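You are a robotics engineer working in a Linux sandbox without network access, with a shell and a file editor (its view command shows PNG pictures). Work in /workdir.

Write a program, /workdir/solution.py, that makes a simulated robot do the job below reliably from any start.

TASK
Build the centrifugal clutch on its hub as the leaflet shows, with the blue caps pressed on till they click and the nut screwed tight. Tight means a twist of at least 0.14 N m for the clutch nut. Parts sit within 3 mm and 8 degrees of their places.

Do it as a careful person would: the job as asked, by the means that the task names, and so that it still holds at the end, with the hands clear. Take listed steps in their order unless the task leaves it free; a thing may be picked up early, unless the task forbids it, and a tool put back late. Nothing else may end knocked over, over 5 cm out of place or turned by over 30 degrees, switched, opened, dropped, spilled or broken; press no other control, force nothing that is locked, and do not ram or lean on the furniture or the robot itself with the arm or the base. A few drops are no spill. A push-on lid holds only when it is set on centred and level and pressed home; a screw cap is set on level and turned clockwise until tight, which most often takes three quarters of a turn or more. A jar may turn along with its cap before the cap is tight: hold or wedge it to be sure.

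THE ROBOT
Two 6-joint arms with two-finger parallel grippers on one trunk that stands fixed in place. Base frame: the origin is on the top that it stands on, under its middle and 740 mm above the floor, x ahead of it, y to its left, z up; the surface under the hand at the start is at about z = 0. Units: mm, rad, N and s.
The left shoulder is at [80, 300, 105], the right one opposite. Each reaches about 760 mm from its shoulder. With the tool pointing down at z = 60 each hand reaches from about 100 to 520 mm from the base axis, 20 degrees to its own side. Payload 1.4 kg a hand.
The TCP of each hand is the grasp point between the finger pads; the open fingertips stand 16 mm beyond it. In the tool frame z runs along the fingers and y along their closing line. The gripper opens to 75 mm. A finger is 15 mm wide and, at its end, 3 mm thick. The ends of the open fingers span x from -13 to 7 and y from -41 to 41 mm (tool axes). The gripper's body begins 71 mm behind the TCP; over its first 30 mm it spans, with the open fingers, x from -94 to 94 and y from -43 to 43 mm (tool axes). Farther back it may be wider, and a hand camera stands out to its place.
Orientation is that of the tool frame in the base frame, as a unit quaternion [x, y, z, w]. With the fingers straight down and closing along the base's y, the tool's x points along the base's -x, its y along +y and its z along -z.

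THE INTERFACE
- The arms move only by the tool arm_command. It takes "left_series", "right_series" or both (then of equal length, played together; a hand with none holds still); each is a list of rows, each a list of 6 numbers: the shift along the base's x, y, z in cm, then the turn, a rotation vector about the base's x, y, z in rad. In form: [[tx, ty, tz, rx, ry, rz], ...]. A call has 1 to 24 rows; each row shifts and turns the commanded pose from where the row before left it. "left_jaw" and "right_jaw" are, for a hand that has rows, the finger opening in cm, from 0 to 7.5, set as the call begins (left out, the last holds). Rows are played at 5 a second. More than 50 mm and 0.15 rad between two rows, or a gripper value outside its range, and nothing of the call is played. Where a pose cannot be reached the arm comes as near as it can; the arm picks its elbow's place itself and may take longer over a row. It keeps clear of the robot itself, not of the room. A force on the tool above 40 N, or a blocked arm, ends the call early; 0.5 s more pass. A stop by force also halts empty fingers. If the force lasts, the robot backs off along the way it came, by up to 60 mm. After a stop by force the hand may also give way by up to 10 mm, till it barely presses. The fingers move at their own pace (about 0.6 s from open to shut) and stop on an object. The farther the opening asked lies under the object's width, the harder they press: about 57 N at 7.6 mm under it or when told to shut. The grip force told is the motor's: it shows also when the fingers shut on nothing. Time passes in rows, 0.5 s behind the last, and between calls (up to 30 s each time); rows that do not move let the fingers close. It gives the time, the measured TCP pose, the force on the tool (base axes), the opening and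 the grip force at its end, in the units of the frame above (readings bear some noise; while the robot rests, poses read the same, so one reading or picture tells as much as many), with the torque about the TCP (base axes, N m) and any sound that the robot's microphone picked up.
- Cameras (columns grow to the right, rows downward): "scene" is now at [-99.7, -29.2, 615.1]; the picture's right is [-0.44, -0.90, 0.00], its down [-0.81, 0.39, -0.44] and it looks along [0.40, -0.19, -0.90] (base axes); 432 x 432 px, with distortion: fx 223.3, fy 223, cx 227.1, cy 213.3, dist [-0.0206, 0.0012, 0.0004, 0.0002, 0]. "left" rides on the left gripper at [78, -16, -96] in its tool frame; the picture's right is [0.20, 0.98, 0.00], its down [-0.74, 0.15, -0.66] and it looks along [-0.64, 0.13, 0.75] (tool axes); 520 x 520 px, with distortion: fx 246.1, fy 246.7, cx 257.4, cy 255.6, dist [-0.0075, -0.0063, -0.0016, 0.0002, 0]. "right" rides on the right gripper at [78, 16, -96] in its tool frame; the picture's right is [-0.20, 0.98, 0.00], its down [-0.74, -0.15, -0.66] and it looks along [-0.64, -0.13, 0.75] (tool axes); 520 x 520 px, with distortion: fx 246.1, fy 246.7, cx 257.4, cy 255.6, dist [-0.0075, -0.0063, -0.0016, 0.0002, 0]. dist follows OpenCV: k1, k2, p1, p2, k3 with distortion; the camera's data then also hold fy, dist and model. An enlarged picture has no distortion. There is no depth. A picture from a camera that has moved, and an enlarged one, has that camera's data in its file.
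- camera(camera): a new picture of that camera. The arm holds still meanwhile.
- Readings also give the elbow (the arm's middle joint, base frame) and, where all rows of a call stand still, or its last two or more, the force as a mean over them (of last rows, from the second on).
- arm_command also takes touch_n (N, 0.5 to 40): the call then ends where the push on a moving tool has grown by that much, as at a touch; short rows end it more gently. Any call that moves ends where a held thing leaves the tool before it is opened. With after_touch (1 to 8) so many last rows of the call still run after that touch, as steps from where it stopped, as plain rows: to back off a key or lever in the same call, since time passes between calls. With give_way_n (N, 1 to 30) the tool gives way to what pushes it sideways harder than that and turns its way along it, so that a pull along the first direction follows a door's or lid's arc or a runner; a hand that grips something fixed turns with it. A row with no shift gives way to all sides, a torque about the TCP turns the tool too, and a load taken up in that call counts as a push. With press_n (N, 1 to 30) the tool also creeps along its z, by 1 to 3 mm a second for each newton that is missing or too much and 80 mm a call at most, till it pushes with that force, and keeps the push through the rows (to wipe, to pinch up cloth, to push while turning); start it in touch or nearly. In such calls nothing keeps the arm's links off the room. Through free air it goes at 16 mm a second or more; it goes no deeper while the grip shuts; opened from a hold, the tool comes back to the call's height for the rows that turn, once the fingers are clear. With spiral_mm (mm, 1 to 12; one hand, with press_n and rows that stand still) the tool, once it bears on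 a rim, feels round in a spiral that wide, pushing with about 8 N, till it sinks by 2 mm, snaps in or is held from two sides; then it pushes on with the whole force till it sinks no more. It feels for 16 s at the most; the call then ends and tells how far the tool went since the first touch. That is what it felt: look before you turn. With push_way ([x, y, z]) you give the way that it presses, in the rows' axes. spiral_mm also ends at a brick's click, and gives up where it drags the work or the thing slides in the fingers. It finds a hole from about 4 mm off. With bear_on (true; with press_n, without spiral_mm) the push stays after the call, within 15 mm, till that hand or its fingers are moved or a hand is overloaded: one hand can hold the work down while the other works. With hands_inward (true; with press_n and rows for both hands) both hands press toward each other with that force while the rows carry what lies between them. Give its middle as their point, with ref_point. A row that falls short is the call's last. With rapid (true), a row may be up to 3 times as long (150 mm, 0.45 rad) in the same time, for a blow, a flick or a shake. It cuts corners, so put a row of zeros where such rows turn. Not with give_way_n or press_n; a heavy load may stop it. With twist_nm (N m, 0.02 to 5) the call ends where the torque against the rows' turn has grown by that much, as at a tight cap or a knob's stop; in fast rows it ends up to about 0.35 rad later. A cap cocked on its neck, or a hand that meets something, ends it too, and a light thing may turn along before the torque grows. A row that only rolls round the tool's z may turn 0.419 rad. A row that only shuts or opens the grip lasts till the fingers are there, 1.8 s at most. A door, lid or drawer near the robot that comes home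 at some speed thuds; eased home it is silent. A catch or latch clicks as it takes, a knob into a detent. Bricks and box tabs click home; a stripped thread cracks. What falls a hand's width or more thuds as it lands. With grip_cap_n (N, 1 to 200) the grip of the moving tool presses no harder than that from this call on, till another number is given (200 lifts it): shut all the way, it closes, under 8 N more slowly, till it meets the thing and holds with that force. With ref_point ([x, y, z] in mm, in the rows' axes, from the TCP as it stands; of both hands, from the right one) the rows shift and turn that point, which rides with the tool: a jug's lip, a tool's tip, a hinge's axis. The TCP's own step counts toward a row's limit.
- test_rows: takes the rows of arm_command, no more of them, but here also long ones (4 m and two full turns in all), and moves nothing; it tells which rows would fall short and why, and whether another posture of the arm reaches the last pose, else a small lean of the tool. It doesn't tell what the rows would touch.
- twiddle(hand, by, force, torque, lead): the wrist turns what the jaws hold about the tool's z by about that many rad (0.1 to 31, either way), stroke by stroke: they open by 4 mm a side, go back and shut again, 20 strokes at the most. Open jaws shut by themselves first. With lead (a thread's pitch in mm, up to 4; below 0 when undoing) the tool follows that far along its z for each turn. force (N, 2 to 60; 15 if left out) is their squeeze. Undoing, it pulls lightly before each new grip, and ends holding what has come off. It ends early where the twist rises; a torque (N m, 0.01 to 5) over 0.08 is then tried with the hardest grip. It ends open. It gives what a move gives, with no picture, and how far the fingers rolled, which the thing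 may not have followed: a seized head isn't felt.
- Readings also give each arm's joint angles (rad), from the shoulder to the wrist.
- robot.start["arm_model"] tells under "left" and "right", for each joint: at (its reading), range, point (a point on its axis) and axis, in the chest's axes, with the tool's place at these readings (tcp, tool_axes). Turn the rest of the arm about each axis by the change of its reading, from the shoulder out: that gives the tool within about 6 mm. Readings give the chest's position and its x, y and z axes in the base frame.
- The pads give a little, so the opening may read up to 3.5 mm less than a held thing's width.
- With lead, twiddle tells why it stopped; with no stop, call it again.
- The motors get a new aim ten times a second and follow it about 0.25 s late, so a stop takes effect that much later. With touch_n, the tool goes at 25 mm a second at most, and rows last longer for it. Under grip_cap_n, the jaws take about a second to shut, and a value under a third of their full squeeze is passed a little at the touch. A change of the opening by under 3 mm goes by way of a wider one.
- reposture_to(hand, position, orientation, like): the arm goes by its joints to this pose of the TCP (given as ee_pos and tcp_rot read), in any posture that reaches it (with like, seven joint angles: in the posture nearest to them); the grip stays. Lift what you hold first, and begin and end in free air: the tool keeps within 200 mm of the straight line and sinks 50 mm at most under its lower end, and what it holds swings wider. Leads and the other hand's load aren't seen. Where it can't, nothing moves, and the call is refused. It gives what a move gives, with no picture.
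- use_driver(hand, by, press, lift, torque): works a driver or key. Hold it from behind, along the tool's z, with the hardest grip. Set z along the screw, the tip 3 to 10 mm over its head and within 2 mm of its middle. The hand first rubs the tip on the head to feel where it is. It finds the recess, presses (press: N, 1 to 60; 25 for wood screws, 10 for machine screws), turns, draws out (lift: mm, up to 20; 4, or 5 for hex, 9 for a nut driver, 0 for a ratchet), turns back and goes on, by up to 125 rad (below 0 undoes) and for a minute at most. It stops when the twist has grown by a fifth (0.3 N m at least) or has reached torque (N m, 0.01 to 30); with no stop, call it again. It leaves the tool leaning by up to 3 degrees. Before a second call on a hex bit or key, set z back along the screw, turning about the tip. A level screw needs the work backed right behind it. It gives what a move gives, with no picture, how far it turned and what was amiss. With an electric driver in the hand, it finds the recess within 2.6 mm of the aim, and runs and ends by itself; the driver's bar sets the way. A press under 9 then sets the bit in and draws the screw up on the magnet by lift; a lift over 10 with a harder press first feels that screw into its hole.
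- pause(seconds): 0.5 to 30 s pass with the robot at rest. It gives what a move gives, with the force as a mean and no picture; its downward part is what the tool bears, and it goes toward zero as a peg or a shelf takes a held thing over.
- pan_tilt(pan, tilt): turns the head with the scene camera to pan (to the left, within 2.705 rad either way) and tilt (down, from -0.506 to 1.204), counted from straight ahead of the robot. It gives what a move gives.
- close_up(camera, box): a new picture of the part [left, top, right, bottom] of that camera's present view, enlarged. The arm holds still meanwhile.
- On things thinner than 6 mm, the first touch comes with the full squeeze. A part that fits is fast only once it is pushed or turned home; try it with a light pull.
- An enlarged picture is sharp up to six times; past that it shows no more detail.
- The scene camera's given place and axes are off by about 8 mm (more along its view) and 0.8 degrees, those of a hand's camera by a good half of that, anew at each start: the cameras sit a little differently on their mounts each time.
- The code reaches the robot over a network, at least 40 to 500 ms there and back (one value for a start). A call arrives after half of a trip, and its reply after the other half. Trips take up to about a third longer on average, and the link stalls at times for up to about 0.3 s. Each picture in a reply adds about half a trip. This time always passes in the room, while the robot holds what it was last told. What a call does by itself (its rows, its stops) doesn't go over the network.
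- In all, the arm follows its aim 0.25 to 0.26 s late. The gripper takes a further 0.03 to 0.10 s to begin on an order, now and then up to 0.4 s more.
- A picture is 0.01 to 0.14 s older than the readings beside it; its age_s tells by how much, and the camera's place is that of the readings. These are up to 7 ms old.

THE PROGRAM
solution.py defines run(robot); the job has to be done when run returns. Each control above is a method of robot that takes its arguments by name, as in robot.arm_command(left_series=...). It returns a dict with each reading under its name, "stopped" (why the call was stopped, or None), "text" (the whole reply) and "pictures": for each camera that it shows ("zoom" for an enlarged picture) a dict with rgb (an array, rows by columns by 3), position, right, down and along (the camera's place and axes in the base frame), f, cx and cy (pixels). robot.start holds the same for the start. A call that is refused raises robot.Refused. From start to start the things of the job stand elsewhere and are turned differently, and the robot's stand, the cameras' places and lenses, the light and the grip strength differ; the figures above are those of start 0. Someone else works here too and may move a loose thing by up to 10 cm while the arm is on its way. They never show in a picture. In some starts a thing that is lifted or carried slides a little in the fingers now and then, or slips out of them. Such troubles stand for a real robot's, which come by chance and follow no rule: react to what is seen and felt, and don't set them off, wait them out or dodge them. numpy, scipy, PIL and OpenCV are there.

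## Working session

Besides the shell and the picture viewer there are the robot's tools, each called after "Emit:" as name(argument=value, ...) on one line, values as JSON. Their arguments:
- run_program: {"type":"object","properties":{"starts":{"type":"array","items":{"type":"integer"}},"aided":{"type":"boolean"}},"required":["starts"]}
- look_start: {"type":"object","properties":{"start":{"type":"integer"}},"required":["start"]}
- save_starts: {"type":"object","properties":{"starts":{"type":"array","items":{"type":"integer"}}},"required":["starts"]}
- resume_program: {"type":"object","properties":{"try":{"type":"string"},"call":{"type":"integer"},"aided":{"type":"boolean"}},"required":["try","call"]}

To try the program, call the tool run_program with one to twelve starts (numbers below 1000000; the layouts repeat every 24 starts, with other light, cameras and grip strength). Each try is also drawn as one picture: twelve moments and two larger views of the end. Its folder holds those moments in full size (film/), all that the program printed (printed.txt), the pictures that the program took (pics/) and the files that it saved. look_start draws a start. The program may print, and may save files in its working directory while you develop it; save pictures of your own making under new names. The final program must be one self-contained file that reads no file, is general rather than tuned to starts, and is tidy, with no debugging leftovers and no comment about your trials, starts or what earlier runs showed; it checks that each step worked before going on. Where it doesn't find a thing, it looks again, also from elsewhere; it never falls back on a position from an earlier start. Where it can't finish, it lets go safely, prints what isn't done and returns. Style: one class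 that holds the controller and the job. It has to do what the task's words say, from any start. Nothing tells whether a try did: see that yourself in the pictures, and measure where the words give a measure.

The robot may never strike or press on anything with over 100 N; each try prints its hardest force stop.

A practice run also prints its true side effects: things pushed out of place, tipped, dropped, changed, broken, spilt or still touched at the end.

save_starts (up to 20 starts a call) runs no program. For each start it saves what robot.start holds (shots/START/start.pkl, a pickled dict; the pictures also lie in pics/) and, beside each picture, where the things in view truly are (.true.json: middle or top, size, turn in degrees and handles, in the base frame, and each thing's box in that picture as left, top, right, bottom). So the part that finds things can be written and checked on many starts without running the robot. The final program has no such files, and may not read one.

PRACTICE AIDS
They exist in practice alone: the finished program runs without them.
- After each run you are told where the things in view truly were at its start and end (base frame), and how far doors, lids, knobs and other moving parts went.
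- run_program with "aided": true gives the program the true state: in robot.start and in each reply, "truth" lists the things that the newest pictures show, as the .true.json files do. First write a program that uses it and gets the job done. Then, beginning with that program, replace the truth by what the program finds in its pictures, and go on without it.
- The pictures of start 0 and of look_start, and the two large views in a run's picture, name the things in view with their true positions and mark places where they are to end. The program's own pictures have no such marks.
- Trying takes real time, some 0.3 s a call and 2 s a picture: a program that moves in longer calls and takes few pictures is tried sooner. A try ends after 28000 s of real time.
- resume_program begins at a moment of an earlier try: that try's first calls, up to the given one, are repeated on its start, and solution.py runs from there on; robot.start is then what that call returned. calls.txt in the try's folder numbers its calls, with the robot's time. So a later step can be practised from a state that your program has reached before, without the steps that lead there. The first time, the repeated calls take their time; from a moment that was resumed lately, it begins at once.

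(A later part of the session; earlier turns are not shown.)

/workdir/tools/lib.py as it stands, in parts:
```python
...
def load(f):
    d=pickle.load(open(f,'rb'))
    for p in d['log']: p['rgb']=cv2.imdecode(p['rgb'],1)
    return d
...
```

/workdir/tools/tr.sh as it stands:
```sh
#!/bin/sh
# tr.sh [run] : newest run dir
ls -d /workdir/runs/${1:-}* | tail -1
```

Emit:
run_program(starts=[0], aided=true)

```text
start 0: the program ran to its end; ended at 32 s after 73 calls; force stops 0; side effects: none; picture: runs/020_start0/film.png
truly, at the start (base frame, mm): clutch shoe middle [165.0, -340.0, 8.0], turned -107.0 degrees; clutch shoe middle [434.0, -150.0, 8.0], turned 77.0 degrees; bronze pivot bush middle [255.0, 162.0, 17.0], turned -33.0 degrees; clutch shoe middle [249.0, -364.0, 8.0], turned -4.0 degrees; side plate middle [129.0, -520.0, 6.0], turned 174.0 degrees; needle bearing middle [311.0, -258.0, 24.0], turned 56.0 degrees; sprocket drum middle [451.0, -295.0, 24.0], turned 9.0 degrees; thrust washer middle [313.0, 38.0, 16.0], turned -103.0 degrees; blue retaining cap middle [250.0, 111.0, 14.0], turned -120.0 degrees; blue retaining cap middle [106.0, 170.0, 5.0], turned 134.0 degrees; clutch nut middle [264.0, -263.0, 8.0], turned 19.0 degrees; hand cleaner tin middle [665.0, 270.0, 50.0], turned -100.0 degrees; clutch leaflet middle [629.0, -130.0, 133.0], turned -90.0 degrees; rusty recoil spring middle [570.0, 520.0, 7.0], turned -90.0 degrees; scrap tray middle [170.0, 515.0, 14.0], turned -90.0 degrees; gasket set carton middle [675.0, -630.0, 55.0], turned -94.0 degrees
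truly, at the end (base frame, mm): clutch shoe middle [165.0, -340.0, 8.0], turned -107.0 degrees; clutch shoe middle [434.0, -150.0, 8.0], turned 77.0 degrees; bronze pivot bush middle [255.0, 162.0, 17.0], turned -33.0 degrees; clutch shoe middle [249.0, -364.0, 8.0], turned -4.0 degrees; side plate middle [129.0, -520.0, 6.0], turned 174.0 degrees; needle bearing middle [311.0, -258.0, 24.0], turned 56.0 degrees; sprocket drum middle [451.0, -295.0, 24.0], turned 9.0 degrees; thrust washer middle [313.0, 38.0, 16.0], turned -103.0 degrees; blue retaining cap middle [250.0, 111.0, 14.0], turned -120.0 degrees; blue retaining cap middle [106.0, 170.0, 5.0], turned 134.0 degrees; clutch nut middle [264.0, -263.0, 8.0], turned 19.0 degrees; hand cleaner tin middle [665.0, 270.0, 50.0], turned -100.0 degrees; clutch leaflet middle [629.0, -130.0, 133.0], turned -90.0 degrees; rusty recoil spring middle [570.0, 520.0, 7.0], turned -90.0 degrees; scrap tray middle [170.0, 515.0, 14.0], turned -90.0 degrees; gasket set carton middle [675.0, -630.0, 55.0], turned -94.0 degrees
```

```bash
cd /workdir; cat $(tools/tr.sh)/trace.txt; python3 - <<E
import pickle
O=pickle.load(open('$(tools/tr.sh)/t.pkl','rb'))
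print([{k:v for k,v in o[5].items() if k!='truth'} for o in O if o[5]][0])
for o in O:
    if o[5]: print(o[:4],o[5]['text'].replace('\n','|')[:150])
E
```

```text
0 END t=18
{'stopped': None, 'text': "right hand would fall short: row 4, 5, 6, 7 (row 4: the arm would meet the robot's body; short by 29.0 mm and 0.0 rad; no clear posture reaches the last pose from here; it does with the tool turned by [0.244, 0.419, 0.209] rad about the base axes)", 'right hand would fall short': "row 4, 5, 6, 7 (row 4: the arm would meet the robot's body; short by 29.0 mm and 0.0 rad; no clear posture reaches the last pose from here; it does with the tool turned by [0.244, 0.419, 0.209] rad about the base axes)", 'pictures': {}}
(112, -20, -100, -24) right hand would fall short: row 4, 5, 6, 7 (row 4: the arm would meet the robot's body; short by 29.0 mm and 0.0 rad; no clear posture reaches the la
(112, -20, -100, 0) right hand would fall short: row 4, 5, 6, 7 (row 4: the arm would meet the robot's body; short by 34.0 mm and 0.0 rad; no clear posture reaches the la
(112, -20, -60, -24) every row is in reach
(112, -20, -60, 0) right hand would fall short: row 4, 5, 6, 7 (row 4: the arm would meet the robot's body; short by 5.0 mm and 0.0 rad; no clear posture reaches the las
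(112, -20, -60, 24) right hand would fall short: row 4, 5, 6, 7 (row 4: the arm would meet the robot's body; short by 29.0 mm and 0.0 rad; no clear posture reaches the la
(112, -20, 0, -24) every row is in reach
(112, -20, 0, 0) right hand would fall short: row 4, 5, 6, 7 (row 4: the arm would meet the robot's body; short by 15.0 mm and 0.0 rad; no clear posture reaches the la
(112, -20, 0, 24) right hand would fall short: row 3, 4, 5, 6, 7 (row 3: the arm would meet the robot's body; short by 14.0 mm and 0.035 rad; no clear posture reaches t
(112, -20, 60, -24) every row is in reach
(112, -20, 60, 0) right hand would fall short: row 4, 5, 6, 7 (row 4: the arm would meet the robot's body; short by 10.0 mm and 0.0 rad; no clear posture reaches the la
(112, -20, 60, 24) right hand would fall short: row 4, 5, 6, 7 (row 4: the arm would meet the robot's body; short by 34.0 mm and 0.0 rad; no clear posture reaches the la
(112, -20, 100, -24) right hand would fall short: row 4, 5, 6, 7 (row 4: the arm would meet the robot's body; short by 32.0 mm and 0.0 rad; no clear posture reaches the la
(112, -20, 100, 0) right hand would fall short: row 4, 5, 6, 7 (row 4: the arm would meet the robot's body; short by 31.0 mm and 0.0 rad; no clear posture reaches the la
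(140, -20, -100, -24) right hand would fall short: row 7 (row 7: the arm would meet the robot's body; short by 22.0 mm and 0.0 rad; no clear posture reaches the last pose f
(140, -20, -100, 0) every row is in reach
(140, -20, -100, 24) every row is in reach
(140, -20, -60, -24) every row is in reach
(140, -20, -60, 0) every row is in reach
(140, -20, -60, 24) right hand would fall short: row 6, 7 (row 6: the arm would meet the robot's body; short by 14.0 mm and 0.0 rad; another posture of the arm reaches th
(140, -20, 0, -24) every row is in reach
(140, -20, 0, 0) right hand would fall short: row 5, 6, 7 (row 5: the arm would meet the robot's body; short by 9.0 mm and 0.0 rad; no clear posture reaches the last p
(140, -20, 0, 24) right hand would fall short: row 3, 4, 5, 6, 7 (row 3: the arm would meet the robot's body; short by 6.0 mm and 0.017 rad; no clear posture reaches th
(140, -20, 60, -24) every row is in reach
(140, -20, 60, 0) every row is in reach
(140, -20, 60, 24) right hand would fall short: row 5, 6, 7 (row 5: the arm would meet the robot's body; short by 6.0 mm and 0.0 rad; another posture of the arm reaches 
(140, -20, 100, -24) every row is in reach
(140, -20, 100, 0) every row is in reach
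(140, -20, 100, 24) every row is in reach
(170, -20, -100, -24) every row is in reach
(170, -20, -100, 0) every row is in reach
(170, -20, -100, 24) every row is in reach
(170, -20, -60, -24) every row is in reach
(170, -20, -60, 0) every row is in reach
(170, -20, -60, 24) every row is in reach
(170, -20, 0, -24) every row is in reach
(170, -20, 0, 0) every row is in reach
(170, -20, 0, 24) right hand would fall short: row 4, 5, 6, 7 (row 4: the arm would meet the robot's body; short by 32.0 mm and 0.0 rad; no clear posture reaches the la
(170, -20, 60, -24) every row is in reach
(170, -20, 60, 0) every row is in reach
(170, -20, 60, 24) every row is in reach
(170, -20, 100, -24) every row is in reach
(170, -20, 100, 0) every row is in reach
(170, -20, 100, 24) every row is in reach
(140, 90, -100, -24) right hand would fall short: row 5, 6, 7 (row 5: the arm would meet the robot's body; short by 17.0 mm and 0.0 rad; no clear posture reaches the last 
(140, 90, -100, 0) right hand would fall short: row 5, 6, 7 (row 5: the arm would meet the robot's body; short by 15.0 mm and 0.0 rad; no clear posture reaches the last 
(140, 90, -100, 24) right hand would fall short: row 5, 6, 7 (row 5: the arm would meet the robot's body; short by 19.0 mm and 0.0 rad; no clear posture reaches the last 
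(140, 90, -60, -24) right hand would fall short: row 5, 6, 7 (row 5: the arm would meet the robot's body; short by 16.0 mm and 0.0 rad; no clear posture reaches the last 
(140, 90, -60, 0) right hand would fall short: row 5, 6, 7 (row 5: the arm would meet the robot's body; short by 15.0 mm and 0.0 rad; no clear posture reaches the last 
(140, 90, -60, 24) right hand would fall short: row 5, 6, 7 (row 5: the arm would meet the robot's body; short by 19.0 mm and 0.0 rad; no clear posture reaches the last 
(140, 90, 0, -24) right hand would fall short: row 7 (row 7: the arm would meet the robot's body; short by 19.0 mm and 0.0 rad; no clear posture reaches the last pose f
(140, 90, 0, 0) right hand would fall short: row 5, 6, 7 (row 5: the arm would meet the robot's body; short by 7.0 mm and 0.0 rad; no clear posture reaches the last p
(140, 90, 0, 24) right hand would fall short: row 3, 4, 5, 6, 7 (row 3: the arm would meet the robot's body; short by 10.0 mm and 0.052 rad; no clear posture reaches t
(140, 90, 60, -24) right hand would fall short: row 3, 4, 5, 6, 7 (row 3: the arm would meet the robot's body; short by 36.0 mm and 0.332 rad; no clear posture reaches t
(140, 90, 60, 0) right hand would fall short: row 5, 6, 7 (row 5: the arm would meet the robot's body; short by 14.0 mm and 0.0 rad; no clear posture reaches the last 
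(140, 90, 60, 24) right hand would fall short: row 5, 6, 7 (row 5: the arm would meet the robot's body; short by 18.0 mm and 0.0 rad; no clear posture reaches the last 
(140, 90, 100, -24) right hand would fall short: row 5, 6, 7 (row 5: the arm would meet the robot's body; short by 15.0 mm and 0.0 rad; no clear posture reaches the last 
(140, 90, 100, 0) right hand would fall short: row 5, 6, 7 (row 5: the arm would meet the robot's body; short by 13.0 mm and 0.0 rad; no clear posture reaches the last 
(140, 90, 100, 24) right hand would fall short: row 5, 6, 7 (row 5: the arm would meet the robot's body; short by 16.0 mm and 0.0 rad; no clear posture reaches the last 
(220, 90, -100, -24) every row is in reach
(220, 90, -100, 0) every row is in reach
(220, 90, -100, 24) right hand would fall short: row 3, 7 (row 3: the arm would meet the robot's body; short by 41.0 mm and 0.087 rad; no clear posture reaches the last p
(220, 90, -60, -24) every row is in reach
(220, 90, -60, 0) right hand would fall short: row 7 (row 7: the arm would meet the robot's body; short by 13.0 mm and 0.0 rad; no clear posture reaches the last pose f
(220, 90, -60, 24) right hand would fall short: row 7 (row 7: the arm would meet the robot's body; short by 18.0 mm and 0.0 rad; no clear posture reaches the last pose f
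(220, 90, 0, -24) right hand would fall short: row 3, 4, 5, 6, 7 (row 3: the arm would meet the robot's body; short by 6.0 mm and 0.017 rad; no clear posture reaches th
(220, 90, 0, 0) right hand would fall short: row 4, 5, 6, 7 (row 4: the arm would meet the robot's body; short by 28.0 mm and 0.0 rad; no clear posture reaches the la
(220, 90, 0, 24) every row is in reach
(220, 90, 60, -24) right hand would fall short: row 3, 4, 5, 6, 7 (row 3: the arm would meet the robot's body; short by 42.0 mm and 0.297 rad; no clear posture reaches t
(220, 90, 60, 0) right hand would fall short: row 4, 5, 6, 7 (row 4: the arm would meet the robot's body; short by 20.0 mm and 0.0 rad; no clear posture reaches the la
(220, 90, 60, 24) every row is in reach
(220, 90, 100, -24) right hand would fall short: row 3, 4, 5, 6, 7 (row 3: the arm would meet the robot's body; short by 53.0 mm and 0.489 rad; no clear posture reaches t
(220, 90, 100, 0) right hand would fall short: row 5, 6, 7 (row 5: the arm would meet the robot's body; short by 8.0 mm and 0.0 rad; no clear posture reaches the last p
(220, 90, 100, 24) right hand would fall short: row 7 (row 7: the arm would meet the robot's body; short by 7.0 mm and 0.0 rad; no clear posture reaches the last pose fr
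```

```bash
cd /workdir && ls -la . src tools runs data | head -150 && wc -l src/*
```

```text
.:
total 56
drwxr-xr-x 10 agent agent 4096 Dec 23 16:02 .
drwxr-xr-x 22 root  root  4096 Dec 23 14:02 ..
-rw-r--r--  1 agent agent 2571 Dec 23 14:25 ba0.pkl
drwxr-xr-x  2 agent agent 4096 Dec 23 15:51 data
drwxr-xr-x  2 agent agent 4096 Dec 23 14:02 pics
drwxr-xr-x 42 agent agent 4096 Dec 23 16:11 runs
drwxr-xr-x 26 agent agent 4096 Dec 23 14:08 shots
-rw-r--r--  1 agent agent  968 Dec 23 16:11 solution.py
drwxr-xr-x  2 agent agent 4096 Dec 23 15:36 src
drwxr-xr-x  3 agent agent 4096 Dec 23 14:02 start0
drwxr-xr-x  3 agent agent 4096 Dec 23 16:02 tools
drwxr-xr-x  2 agent agent 4096 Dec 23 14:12 view

data:
total 704880
drwxr-xr-x  2 agent agent     4096 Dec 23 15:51 .
drwxr-xr-x 10 agent agent     4096 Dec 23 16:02 ..
-rw-r--r--  1 agent agent 70357299 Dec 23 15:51 cal.pkl
-rw-r--r--  1 agent agent 28517093 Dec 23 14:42 geo.pkl
-rw-r--r--  1 agent agent  7907692 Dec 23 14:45 hub0.pkl
-rw-r--r--  1 agent agent     3590 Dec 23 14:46 hubfit.pkl
-rw-r--r--  1 agent agent   854190 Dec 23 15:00 hubobs.pkl
-rw-r--r--  1 agent agent  2077215 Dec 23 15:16 lin.pkl
-rw-r--r--  1 agent agent  9964678 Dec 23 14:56 mos0.pkl
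-rw-r--r--  1 agent agent  2664993 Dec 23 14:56 mos0.png
-rw-r--r--  1 agent agent  9984438 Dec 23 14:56 mos1.pkl
-rw-r--r--  1 agent agent  2619004 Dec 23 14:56 mos1.png
-rw-r--r--  1 agent agent  9733262 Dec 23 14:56 mos10.pkl
-rw-r--r--  1 agent agent  2567108 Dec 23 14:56 mos10.png
-rw-r--r--  1 agent agent  9896970 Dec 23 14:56 mos11.pkl
-rw-r--r--  1 agent agent  1969809 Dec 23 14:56 mos11.png
-rw-r--r--  1 agent agent  9921186 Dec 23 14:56 mos12.pkl
-rw-r--r--  1 agent agent  2312918 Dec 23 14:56 mos12.png
-rw-r--r--  1 agent agent  9973202 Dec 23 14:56 mos13.pkl
-rw-r--r--  1 agent agent  2481476 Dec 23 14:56 mos13.png
-rw-r--r--  1 agent agent 13103130 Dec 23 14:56 mos14.pkl
-rw-r--r--  1 agent agent  3048761 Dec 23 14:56 mos14.png
-rw-r--r--  1 agent agent 10026686 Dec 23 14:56 mos15.pkl
-rw-r--r--  1 agent agent  2859518 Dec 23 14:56 mos15.png
-rw-r--r--  1 agent agent  9674366 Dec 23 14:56 mos16.pkl
-rw-r--r--  1 agent agent  2083253 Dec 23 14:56 mos16.png
-rw-r--r--  1 agent agent  9951674 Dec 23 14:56 mos17.pkl
-rw-r--r--  1 agent agent  3239683 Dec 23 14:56 mos17.png
-rw-r--r--  1 agent agent 15388554 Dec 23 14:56 mos18.pkl
-rw-r--r--  1 agent agent  2608359 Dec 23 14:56 mos18.png
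-rw-r--r--  1 agent agent  5408354 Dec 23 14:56 mos19.pkl
-rw-r--r--  1 agent agent  1686976 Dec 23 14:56 mos19.png
-rw-r--r--  1 agent agent  9991162 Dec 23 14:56 mos2.pkl
-rw-r--r--  1 agent agent  2202332 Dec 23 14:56 mos2.png
-rw-r--r--  1 agent agent 10013642 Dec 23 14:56 mos20.pkl
-rw-r--r--  1 agent agent  2739083 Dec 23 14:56 mos20.png
-rw-r--r--  1 agent agent  9779274 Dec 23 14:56 mos21.pkl
-rw-r--r--  1 agent agent  2272789 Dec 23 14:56 mos21.png
-rw-r--r--  1 agent agent  9986226 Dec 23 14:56 mos22.pkl
-rw-r--r--  1 agent agent  2888837 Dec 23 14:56 mos22.png
-rw-r--r--  1 agent agent  9936866 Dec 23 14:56 mos23.pkl
-rw-r--r--  1 agent agent  2258638 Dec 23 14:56 mos23.png
-rw-r--r--  1 agent agent 10026686 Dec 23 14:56 mos3.pkl
-rw-r--r--  1 agent agent  2599318 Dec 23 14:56 mos3.png
-rw-r--r--  1 agent agent 12106326 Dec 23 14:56 mos4.pkl
-rw-r--r--  1 agent agent  3209254 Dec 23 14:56 mos4.png
-rw-r--r--  1 agent agent  6734138 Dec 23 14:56 mos5.pkl
-rw-r--r--  1 agent agent  1550274 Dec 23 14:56 mos5.png
-rw-r--r--  1 agent agent  9961546 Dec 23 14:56 mos6.pkl
-rw-r--r--  1 agent agent  2531878 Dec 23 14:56 mos6.png
-rw-r--r--  1 agent agent  9963338 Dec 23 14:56 mos7.pkl
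-rw-r--r--  1 agent agent  2954806 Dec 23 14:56 mos7.png
-rw-r--r--  1 agent agent 10869770 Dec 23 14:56 mos8.pkl
-rw-r--r--  1 agent agent  3191921 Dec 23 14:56 mos8.png
-rw-r--r--  1 agent agent 10021730 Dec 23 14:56 mos9.pkl
-rw-r--r--  1 agent agent  2296710 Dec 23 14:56 mos9.png
-rw-r--r--  1 agent agent      907 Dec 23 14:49 partfit.pkl
-rw-r--r--  1 agent agent     2842 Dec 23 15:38 poses0.pkl
-rw-r--r--  1 agent agent 13263109 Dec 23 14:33 s0.pkl
-rw-r--r--  1 agent agent 12928458 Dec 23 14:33 s1.pkl
-rw-r--r--  1 agent agent 12367383 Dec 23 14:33 s10.pkl
-rw-r--r--  1 agent agent 12297974 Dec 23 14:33 s11.pkl
-rw-r--r--  1 agent agent 13232435 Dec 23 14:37 s12.pkl
-rw-r--r--  1 agent agent 12606318 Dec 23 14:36 s13.pkl
-rw-r--r--  1 agent agent 14141292 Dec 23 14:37 s14.pkl
-rw-r--r--  1 agent agent 13410769 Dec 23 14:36 s15.pkl
-rw-r--r--  1 agent agent 13000683 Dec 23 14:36 s16.pkl
-rw-r--r--  1 agent agent 14119523 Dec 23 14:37 s17.pkl
-rw-r--r--  1 agent agent 12035585 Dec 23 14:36 s18.pkl
-rw-r--r--  1 agent agent 12055816 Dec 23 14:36 s19.pkl
-rw-r--r--  1 agent agent 11508900 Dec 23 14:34 s2.pkl
-rw-r--r--  1 agent agent 12246375 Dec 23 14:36 s20.pkl
-rw-r--r--  1 agent agent 12115426 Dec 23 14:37 s21.pkl
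-rw-r--r--  1 agent agent 13450377 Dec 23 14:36 s22.pkl
-rw-r--r--  1 agent agent 12389349 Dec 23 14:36 s23.pkl
-rw-r--r--  1 agent agent 13764073 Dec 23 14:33 s3.pkl
-rw-r--r--  1 agent agent 13792313 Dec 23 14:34 s4.pkl
-rw-r--r--  1 agent agent 10932225 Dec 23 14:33 s5.pkl
-rw-r--r--  1 agent agent 13485954 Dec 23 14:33 s6.pkl
-rw-r--r--  1 agent agent 13945511 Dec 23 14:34 s7.pkl
-rw-r--r--  1 agent agent 13752692 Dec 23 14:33 s8.pkl
-rw-r--r--  1 agent agent 11753683 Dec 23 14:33 s9.pkl
-rw-r--r--  1 agent agent    61424 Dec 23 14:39 truth.pkl

runs:
total 168
drwxr-xr-x 42 agent agent 4096 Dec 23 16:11 .
drwxr-xr-x 10 agent agent 4096 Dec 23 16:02 ..
drwxr-xr-x  4 agent agent 4096 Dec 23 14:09 003_start0
drwxr-xr-x  4 agent agent 4096 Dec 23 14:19 004_start0
drwxr-xr-x  4 agent agent 4096 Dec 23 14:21 005_start0
drwxr-xr-x  3 agent agent 4096 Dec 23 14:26 006_start4
drwxr-xr-x  4 agent agent 4096 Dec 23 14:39 007_start0
drwxr-xr-x  4 agent agent 4096 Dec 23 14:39 007_start1
drwxr-xr-x  4 agent agent 4096 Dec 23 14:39 007_start10
drwxr-xr-x  4 agent agent 4096 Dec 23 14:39 007_start11
drwxr-xr-x  4 agent agent 4096 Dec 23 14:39 007_start2
drwxr-xr-x  4 agent agent 4096 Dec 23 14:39 007_start3
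drwxr-xr-x  4 agent agent 4096 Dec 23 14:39 007_start4
drwxr-xr-x  4 agent agent 4096 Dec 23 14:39 007_start5
drwxr-xr-x  4 agent agent 4096 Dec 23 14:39 007_start6
drwxr-xr-x  4 agent agent 4096 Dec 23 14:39 007_start7
drwxr-xr-x  4 agent agent 4096 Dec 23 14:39 007_start8
drwxr-xr-x  4 agent agent 4096 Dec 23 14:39 007_start9
drwxr-xr-x  4 agent agent 4096 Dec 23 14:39 008_start12
drwxr-xr-x  4 agent agent 4096 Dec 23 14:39 008_start13
drwxr-xr-x  4 agent agent 4096 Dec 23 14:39 008_start14
drwxr-xr-x  4 agent agent 4096 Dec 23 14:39 008_start15
drwxr-xr-x  4 agent agent 4096 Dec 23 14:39 008_start16
drwxr-xr-x  4 agent agent 4096 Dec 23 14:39 008_start17
drwxr-xr-x  4 agent agent 4096 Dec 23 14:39 008_start18
drwxr-xr-x  4 agent agent 4096 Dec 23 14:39 008_start19
drwxr-xr-x  4 agent agent 4096 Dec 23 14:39 008_start20
drwxr-xr-x  4 agent agent 4096 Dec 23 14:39 008_start21
drwxr-xr-x  4 agent agent 4096 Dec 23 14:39 008_start22
drwxr-xr-x  4 agent agent 4096 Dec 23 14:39 008_start23
drwxr-xr-x  4 agent agent 4096 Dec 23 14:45 009_start0
drwxr-xr-x  4 agent agent 4096 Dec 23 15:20 010_start0
drwxr-xr-x  4 agent agent 4096 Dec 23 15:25 011_start0
drwxr-xr-x  4 agent agent 4096 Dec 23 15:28 012_start0
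drwxr-xr-x  4 agent agent 4096 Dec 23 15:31 013_start5
drwxr-xr-x  4 agent agent 4096 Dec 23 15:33 014_start5
drwxr-xr-x  4 agent agent 4096 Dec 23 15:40 015_start0
drwxr-xr-x  4 agent agent 4096 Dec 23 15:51 016_start0
drwxr-xr-x  4 agent agent 4096 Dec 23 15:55 017_start0
drwxr-xr-x  4 agent agent 4096 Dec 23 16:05 018_start0
drwxr-xr-x  4 agent agent 4096 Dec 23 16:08 019_start0
drwxr-xr-x  4 agent agent 4096 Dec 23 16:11 020_start0

src:
total 68
drwxr-xr-x  2 agent agent  4096 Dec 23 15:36 .
  357 src/a_geom.py
  176 src/b_models.py
   81 src/c_arm.py
  408 src/e_job.py
 1022 total
```

```bash
cd /workdir && cat src/a_geom.py
```

```text
"""Build a centrifugal clutch on its hub with a two-armed robot.

The arms are soft and their readings are a few millimetres and degrees off, so
every grasp and every fit is steered by the hand's own camera: edge models of
the hub, the parts and the fingertips are fitted to enlarged pictures.
Lengths are in mm, angles in rad, and a pose is a 4 x 4 matrix.
"""
from types import SimpleNamespace as Record

import cv2
import numpy as np
from scipy.spatial import ConvexHull
from scipy.spatial.transform import Rotation

DEG = np.pi / 180
X, Y, Z = np.eye(3)


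# ---------------------------------------------------------------- poses

def norm(v):
    return np.linalg.norm(v, axis=-1)


def unit(v):
    return v / np.maximum(norm(v), 1e-9)[..., None]


def rot(vector):
    """The rotation matrix of a rotation vector."""
    return cv2.Rodrigues(np.asarray(vector, float))[0]


def rotvec(R):
    return Rotation.from_matrix(R[:3, :3]).as_rotvec()


def pose(R=None, p=(0, 0, 0)):
    T = np.eye(4)
    if R is not None:
        T[:3, :3] = R[:3, :3]
    T[:3, 3] = p
    return T


def shift(x, y, z):
    return pose(p=(x, y, z))


def spin(angle):
    return pose(rot(Z * angle))


def inv(T):
    return pose(T[:3, :3].T, -T[:3, :3].T @ T[:3, 3])


def apply(T, points):
    return np.asarray(points, float) @ T[:3, :3].T + T[:3, 3]


def nudge(step):
    """The pose of a small step: a shift and a rotation vector."""
    return pose(rot(step[3:]), step[:3])


def step_of(T):
    return np.r_[T[:3, 3], rotvec(T)]


def swing(a, b):
    """The shortest rotation that takes direction a to direction b."""
    axis = np.cross(a, b)
    if norm(axis) < 1e-9:
        axis = np.cross(a, [0.6, 0.8, 0]) * 1e-8
    return rot(axis / norm(axis) * np.arctan2(norm(axis), np.dot(a, b)))


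def angle_between(a, b):
    return np.arctan2(norm(np.cross(a, b)), np.dot(a, b))


def heading(v):
    return np.arctan2(v[1], v[0])


def wrap(angle, period=2 * np.pi):
    return (angle + period / 2) % period - period / 2


def polar(radius, angle):
    return np.stack([radius * np.cos(angle), radius * np.sin(angle)], -1)


# ---------------------------------------------------------------- shapes
# A shape has sharp edges (point, tangent), samples of its round walls for
# their outline (x, y, radius, z, slope), and upright solids that hide things.

def shape(edges=(), walls=(), solids=(), hulls=()):
    return Record(edges=np.reshape(edges, (-1, 6)), walls=np.reshape(walls, (-1, 5)),
                  solids=list(solids), hulls=list(hulls))


def join(*shapes):
    return shape(np.vstack([s.edges for s in shapes]), np.vstack([s.walls for s in shapes]),
                 sum((s.solids for s in shapes), []), sum((s.hulls for s in shapes), []))


def fractions(length, step):
    n = max(1, int(round(length / step)))
    return (np.arange(n) + 0.5) / n


def line(a, b, step=1.5):
    a, b = np.asarray(a, float), np.asarray(b, float)
    t = fractions(norm(b - a), step)[:, None]
    return shape(np.c_[a + t * (b - a), np.tile(unit(b - a), (len(t), 1))])


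def rim(radius, z, at=(0, 0)):
    a = 2 * np.pi * fractions(18 * np.sqrt(radius), 1)
    return shape(np.c_[at + polar(radius, a), np.full(len(a), z), polar(1, a + np.pi / 2), 0 * a])


def tube(radius, z0, z1, at=(0, 0), bore=0.0, top_radius=None, step=1.0):
    """A round wall without its rims."""
    top_radius = radius if top_radius is None else top_radius
    slope = (radius - top_radius) / (z1 - z0)
    walls = [(*at, radius + t * (top_radius - radius), z0 + t * (z1 - z0), slope)
             for t in fractions(z1 - z0, step)]
    solid = Record(at=np.array(at, float), radius=min(radius, top_radius), bore=bore,
                   z0=z0, z1=z1, inside=None)
    return shape(walls=walls, solids=[solid])


def prism(corners, z0, z1, step=1.5):
    """An upright prism over a polygon."""
    corners = np.asarray(corners, float)
    ahead = np.roll(corners, -1, 0) - corners
    sharp = (unit(ahead) * unit(np.roll(ahead, 1, 0))).sum(1) < 0.8
    lines = [line((*c, z), (*(c + d), z), step) for c, d in zip(corners, ahead) for z in (z0, z1)]
    lines += [line((*c, z0), (*c, z1), step) for c in corners[sharp]]
    radius = norm(corners).max() + 1
    inside = np.zeros((int(8 * radius) + 1,) * 2, np.uint8)
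    cv2.fillPoly(inside, [np.round(4 * (corners + radius)).astype(np.int32)], 1)
    solid = Record(at=np.zeros(2), radius=radius, bore=0.0, z0=z0, z1=z1,
                   inside=cv2.erode(inside, np.ones((3, 3), np.uint8)) > 0)
    return join(*lines, shape(solids=[solid]))


def outline(form, eye):
    """Points and tangents of all the edges and contours of a shape seen from eye."""
    found = [form.edges]
    if len(form.walls):
        at, (radius, z, slope) = form.walls[:, :2], form.walls[:, 2:].T
        cosine = (radius - slope * (eye[2] - z)) / np.maximum(norm(eye[:2] - at), 1e-6)
        seen = np.abs(cosine) < 0.95
        for side in (-1, 1):
            out = polar(1, heading((eye[:2] - at).T) + side * np.arccos(np.clip(cosine, -1, 1)))
            tangent = unit(np.c_[-slope[:, None] * out, np.ones(len(z))])
            found.append(np.c_[at + radius[:, None] * out, z, tangent][seen])
    for hull in form.hulls:
        rays = (hull - eye) @ swing(Z, unit(hull.mean(0) - eye))
        ring = hull[cv2.convexHull(np.float32(rays[:, :2] / rays[:, 2:] * 1000), returnPoints=False)[:, 0]]
        found += [line(a, b, 0.8).edges for a, b in zip(ring, np.roll(ring, -1, 0))
                  if max(a[2], b[2]) > hull[:, 2].min() + 1]
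    return np.vstack(found)


def hidden(form, points, eye, margin):
    """Which points have one of the shape's solids, grown by margin, between them and eye."""
    ray = eye - points
    rise = np.where(np.abs(ray[:, 2]) < 1e-6, 1e-6, ray[:, 2])
    run = np.maximum((ray[:, :2] ** 2).sum(1), 1e-9)
    result = np.zeros(len(points), bool)
    for solid in form.solids:
        ta, tb = (solid.z0 + 0.1 - points[:, 2]) / rise, (solid.z1 - 0.1 - points[:, 2]) / rise
        t0, t1 = np.maximum(np.minimum(ta, tb), 0), np.minimum(np.maximum(ta, tb), 1)
        start = points[:, :2] - solid.at
        nearest = np.clip(-(start * ray[:, :2]).sum(1) / run, t0, t1)
        hit = (t0 < t1) & (norm(start + nearest[:, None] * ray[:, :2]) < solid.radius + margin)
        if hit.any() and (solid.bore or solid.inside is not None):
            t = t0[hit, None] + (t1 - t0)[hit, None] * np.linspace(0, 1, 12)
            path = start[hit, None] + t[..., None] * ray[hit, None, :2]
            if solid.inside is None:
                hit[hit] = norm(path).max(1) > solid.bore - margin
            else:
                cell = np.clip(np.round(4 * (path + solid.radius)), 0, len(solid.inside) - 1).astype(int)
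                hit[hit] = solid.inside[cell[..., 1], cell[..., 0]].any(1)
        result |= hit
    for hull in form.hulls if margin > 0 else ():
        faces = ConvexHull(hull).equations
        outside, rate = points @ faces[:, :3].T + faces[:, 3] - margin, ray @ faces[:, :3].T + 1e-9
        result |= np.where(rate < 0, -outside / rate, 0).max(1) < np.where(rate > 0, -outside / rate, 1).min(1)
    return result


# ---------------------------------------------------------------- pictures

def make_view(picture):
    """A picture with its lens and the camera's pose as the robot reads it."""
    axes = np.array([picture["right"], picture["down"], picture["along"]]).T
    lens = np.array([[picture["f"], 0, picture["cx"]],
                     [0, picture.get("fy", picture["f"]), picture["cy"]], [0, 0, 1]])
    return Record(rgb=picture["rgb"], smooth=cv2.GaussianBlur(np.float32(picture["rgb"]), (0, 0), 0.8),
                  lens=lens, f=picture["f"], dist=np.array(picture.get("dist", np.zeros(5)), float),
                  pose=pose(Rotation.from_matrix(axes).as_matrix(), picture["position"]),
                  masked=np.zeros(picture["rgb"].shape[:2], np.uint8))


def project(view, points):
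    """The pixels of points given in the camera's frame."""
    points = np.asarray(points, float)
    xy = np.clip(points[..., :2] / np.maximum(points[..., 2:], 1), -1.7, 1.7)
    if view.dist.any():
        k1, k2, p1, p2, k3 = view.dist
        x, y, r2 = xy[..., 0], xy[..., 1], (xy ** 2).sum(-1)
        gain = 1 + r2 * (k1 + r2 * (k2 + r2 * k3))
        xy = np.stack([x * gain + 2 * p1 * x * y + p2 * (r2 + 2 * x * x),
                       y * gain + 2 * p2 * x * y + p1 * (r2 + 2 * y * y)], -1)
    return xy * np.diag(view.lens)[:2] + view.lens[:2, 2]


def on_plane(view, pixels, z):
    """Where the rays through these pixels meet the level plane at height z."""
    xy = cv2.undistortPoints(np.array(pixels, float).reshape(-1, 1, 2), view.lens, view.dist)[:, 0]
    rays = np.c_[xy, np.ones(len(xy))] @ view.pose[:3, :3].T
    return view.pose[:3, 3] + rays * (z - view.pose[2, 3]) / np.minimum(rays[:, 2:], -1e-3)


def sample(image, pixels):
    pixels = np.float32(pixels)
    return cv2.remap(image, pixels[..., 0], pixels[..., 1], cv2.INTER_LINEAR,
                     borderMode=cv2.BORDER_REPLICATE)


def in_picture(view, pixels, border=3):
    size = np.array(view.masked.shape[::-1])
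    cell = np.clip(np.round(pixels), 0, size - 1).astype(int)
    within = ((pixels > border) & (pixels < size - 1 - border)).all(-1)
    return within & (view.masked[cell[..., 1], cell[..., 0]] == 0)


def visible_edges(view, form, T, others=()):
    """Points, pixels and picture normals of the edges that a shape at T shows to the camera."""
    eye = inv(T)[:3, 3]
    edges = outline(form, eye)
    points = apply(T, edges[:, :3])
    pixels = project(view, points)
    along = project(view, points + edges[:, 3:] @ T[:3, :3].T * 0.1) - pixels
    keep = in_picture(view, pixels) & (points[:, 2] > 20)
    keep &= norm(along) > 0.02 * view.f / np.maximum(points[:, 2], 20)
    keep[keep] = ~hidden(form, edges[keep, :3], eye, -0.1)
    for other, where in others:
        back = inv(where)
        keep[keep] = ~hidden(other, apply(back, points[keep]), back[:3, 3], 0.6)
    return edges[keep, :3], pixels[keep], unit(along[keep]) @ [[0, 1], [-1, 0]]


def edge_profiles(view, pixels, normals, reach):
    """The colour contrast across each edge point, for offsets from -reach to reach."""
    offsets = np.arange(-reach - 1, reach + 2)
    across = pixels[:, None] + offsets[:, None] * normals[:, None]
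    side = (normals @ [[0, 1.3], [-1.3, 0]])[:, None]
    colour = sum(sample(view.smooth, across + k * side) for k in (-1, 0, 1)) / 3
    level = colour[:, 1:-1].mean(-1)
    return norm(colour[:, 2:] - colour[:, :-2]) / np.sqrt((level + 25) / 125) / 2


def nearest_edges(view, pixels, normals, reach):
    """For each point the offset of the likeliest picture edge, and how much it counts."""
    span = int(np.ceil(reach)) + 1
    contrast = edge_profiles(view, pixels, normals, span)
    before, here, after = contrast[:, :-2], contrast[:, 1:-1], contrast[:, 2:]
    offsets = np.arange(1 - span, span)
    strength = np.where((here >= before) & (here > after), np.clip(here - 1.3, 0, None), 0)
    strength = strength / (strength + 2.5)
    best = (strength * np.exp(-(offsets / (0.8 * reach)) ** 2)).argmax(1)
    a, b, c, weight = (v[np.arange(len(best)), best] for v in (before, here, after, strength))
    return offsets[best] + np.clip((c - a) / np.maximum(2 * (2 * b - a - c), 1e-6), -0.5, 0.5), weight


def fit(view, form, T, spread, reach, others=(), prior=None):
    """Fit a shape's pose T (camera frame) to the picture's edges.

    spread holds the six standard deviations of the pose about prior in the shape's own axes,
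    and reach is how many pixels the first guess may be off. The score is the share of the
    shape's edges that the picture confirms.
    """
    prior = T if prior is None else prior
    stiffness = np.diag(1 / np.square(spread)) if np.ndim(spread) == 1 else np.linalg.inv(spread)
    reaches = [max(2.5, reach * 0.62 ** k) for k in range(3 + int(np.log(max(reach / 2.5, 1)) / 0.48))]
    for reach in reaches:
        points, pixels, normals = visible_edges(view, form, T, others)
        if len(points) < 12:
            return Record(pose=prior, score=0.0, count=0, info=np.zeros((6, 6)))
        offset, weight = nearest_edges(view, pixels, normals, reach)
        seen = apply(T, points)
        pull = np.c_[normals, -(normals * seen[:, :2]).sum(1) / seen[:, 2]] * view.f / seen[:, 2:]
        pull = pull @ T[:3, :3]
        J = np.c_[pull, np.cross(points, pull)]
        drift, step = step_of(inv(prior) @ T), np.zeros(6)
        for scale in (0.6, 0.4, 0.3):
            w = weight / (1 + ((offset - J @ step) / (scale * reach)) ** 2) ** 2 / (0.6 * reach) ** 2
            info = J.T @ (J * w[:, None])
            step = np.linalg.solve(info + stiffness, J.T @ (w * offset) - stiffness @ drift)
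        T = T @ nudge(step)
    score = np.mean(np.minimum(1.5 * weight, 1) * np.exp(-((offset - J @ step) / 1.3) ** 2))
    return Record(pose=T, score=score, count=len(points), info=info)


def edge_field(image):
    """Per pixel the edge direction as a doubled-angle vector, long where the edge is clear."""
    image = cv2.GaussianBlur(np.float32(image), (0, 0), 0.7)
    gx, gy = (cv2.Sobel(image, -1, dx, 1 - dx, scale=1 / 8) for dx in (1, 0))
    xx, yy, xy = (gx * gx).sum(-1), (gy * gy).sum(-1), (gx * gy).sum(-1)
    floor = 0.4 * (image.mean(-1) + 25)
    return np.dstack([xx - yy, 2 * xy]) / (xx + yy + floor)[..., None]


def match_edges(field, pixels, normals, centre):
    """For each place of the field, how well edges drawn round centre match when moved there."""
    half = int(np.abs(pixels - centre).max()) + 2
    cells = np.round(pixels - centre).astype(int) + half
    kernel = np.zeros((2 * half + 1, 2 * half + 1, 2), np.float32)
    np.add.at(kernel, (cells[:, 1], cells[:, 0]), polar(1 / len(cells), 2 * heading(normals.T)))
    return sum(cv2.filter2D(field[..., k], -1, kernel[..., k], borderType=cv2.BORDER_CONSTANT)
               for k in (0, 1))


def search(view, form, guesses, radius, grain, others=(), keep=3):
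    """The best poses among the guesses (camera frame), each slid sideways by up to radius."""
    scale = min(1.0, guesses[0][2, 3] / view.f / grain)
    field = edge_field(cv2.resize(view.rgb, None, fx=scale, fy=scale, interpolation=cv2.INTER_AREA))
    field[cv2.resize(view.masked, field.shape[1::-1], interpolation=cv2.INTER_NEAREST) > 0] = 0
    grid = np.dstack(np.meshgrid(np.arange(field.shape[1]), np.arange(field.shape[0])))
    found = []
    for T in guesses:
        points, pixels, normals = visible_edges(view, form, T, others)
        if len(points) < 12:
            continue
        pixels = (pixels + 0.5) * scale - 0.5
        centre, cell = np.round(pixels.mean(0)), apply(T, points.mean(0))[2] / view.f / scale
        away = norm(grid - centre) * cell / radius
        score = np.where(away < 1, match_edges(field, pixels, normals, centre) * (1 - 0.15 * away ** 2), -1)
        for _ in range(keep):
            row, column = np.unravel_index(score.argmax(), score.shape)
            found.append((score[row, column], shift(*(grid[row, column] - centre) * cell, 0) @ T))
            score[max(row - 3, 0):row + 4, max(column - 3, 0):column + 4] = -1
    return [T for _, T in sorted(found, key=lambda item: -item[0])[:keep]]


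def locate(view, form, guesses, radius, grain, spread, others=(), keep=3):
    """Search round the guesses and return the best of the fits, or None."""
    fits = [fit(view, form, T, spread, max(3.0, 2.2 * grain * view.f / T[2, 3]), others)
            for T in search(view, form, guesses, radius, grain, others, keep)]
    return max(fits, key=lambda result: result.score, default=None)
```

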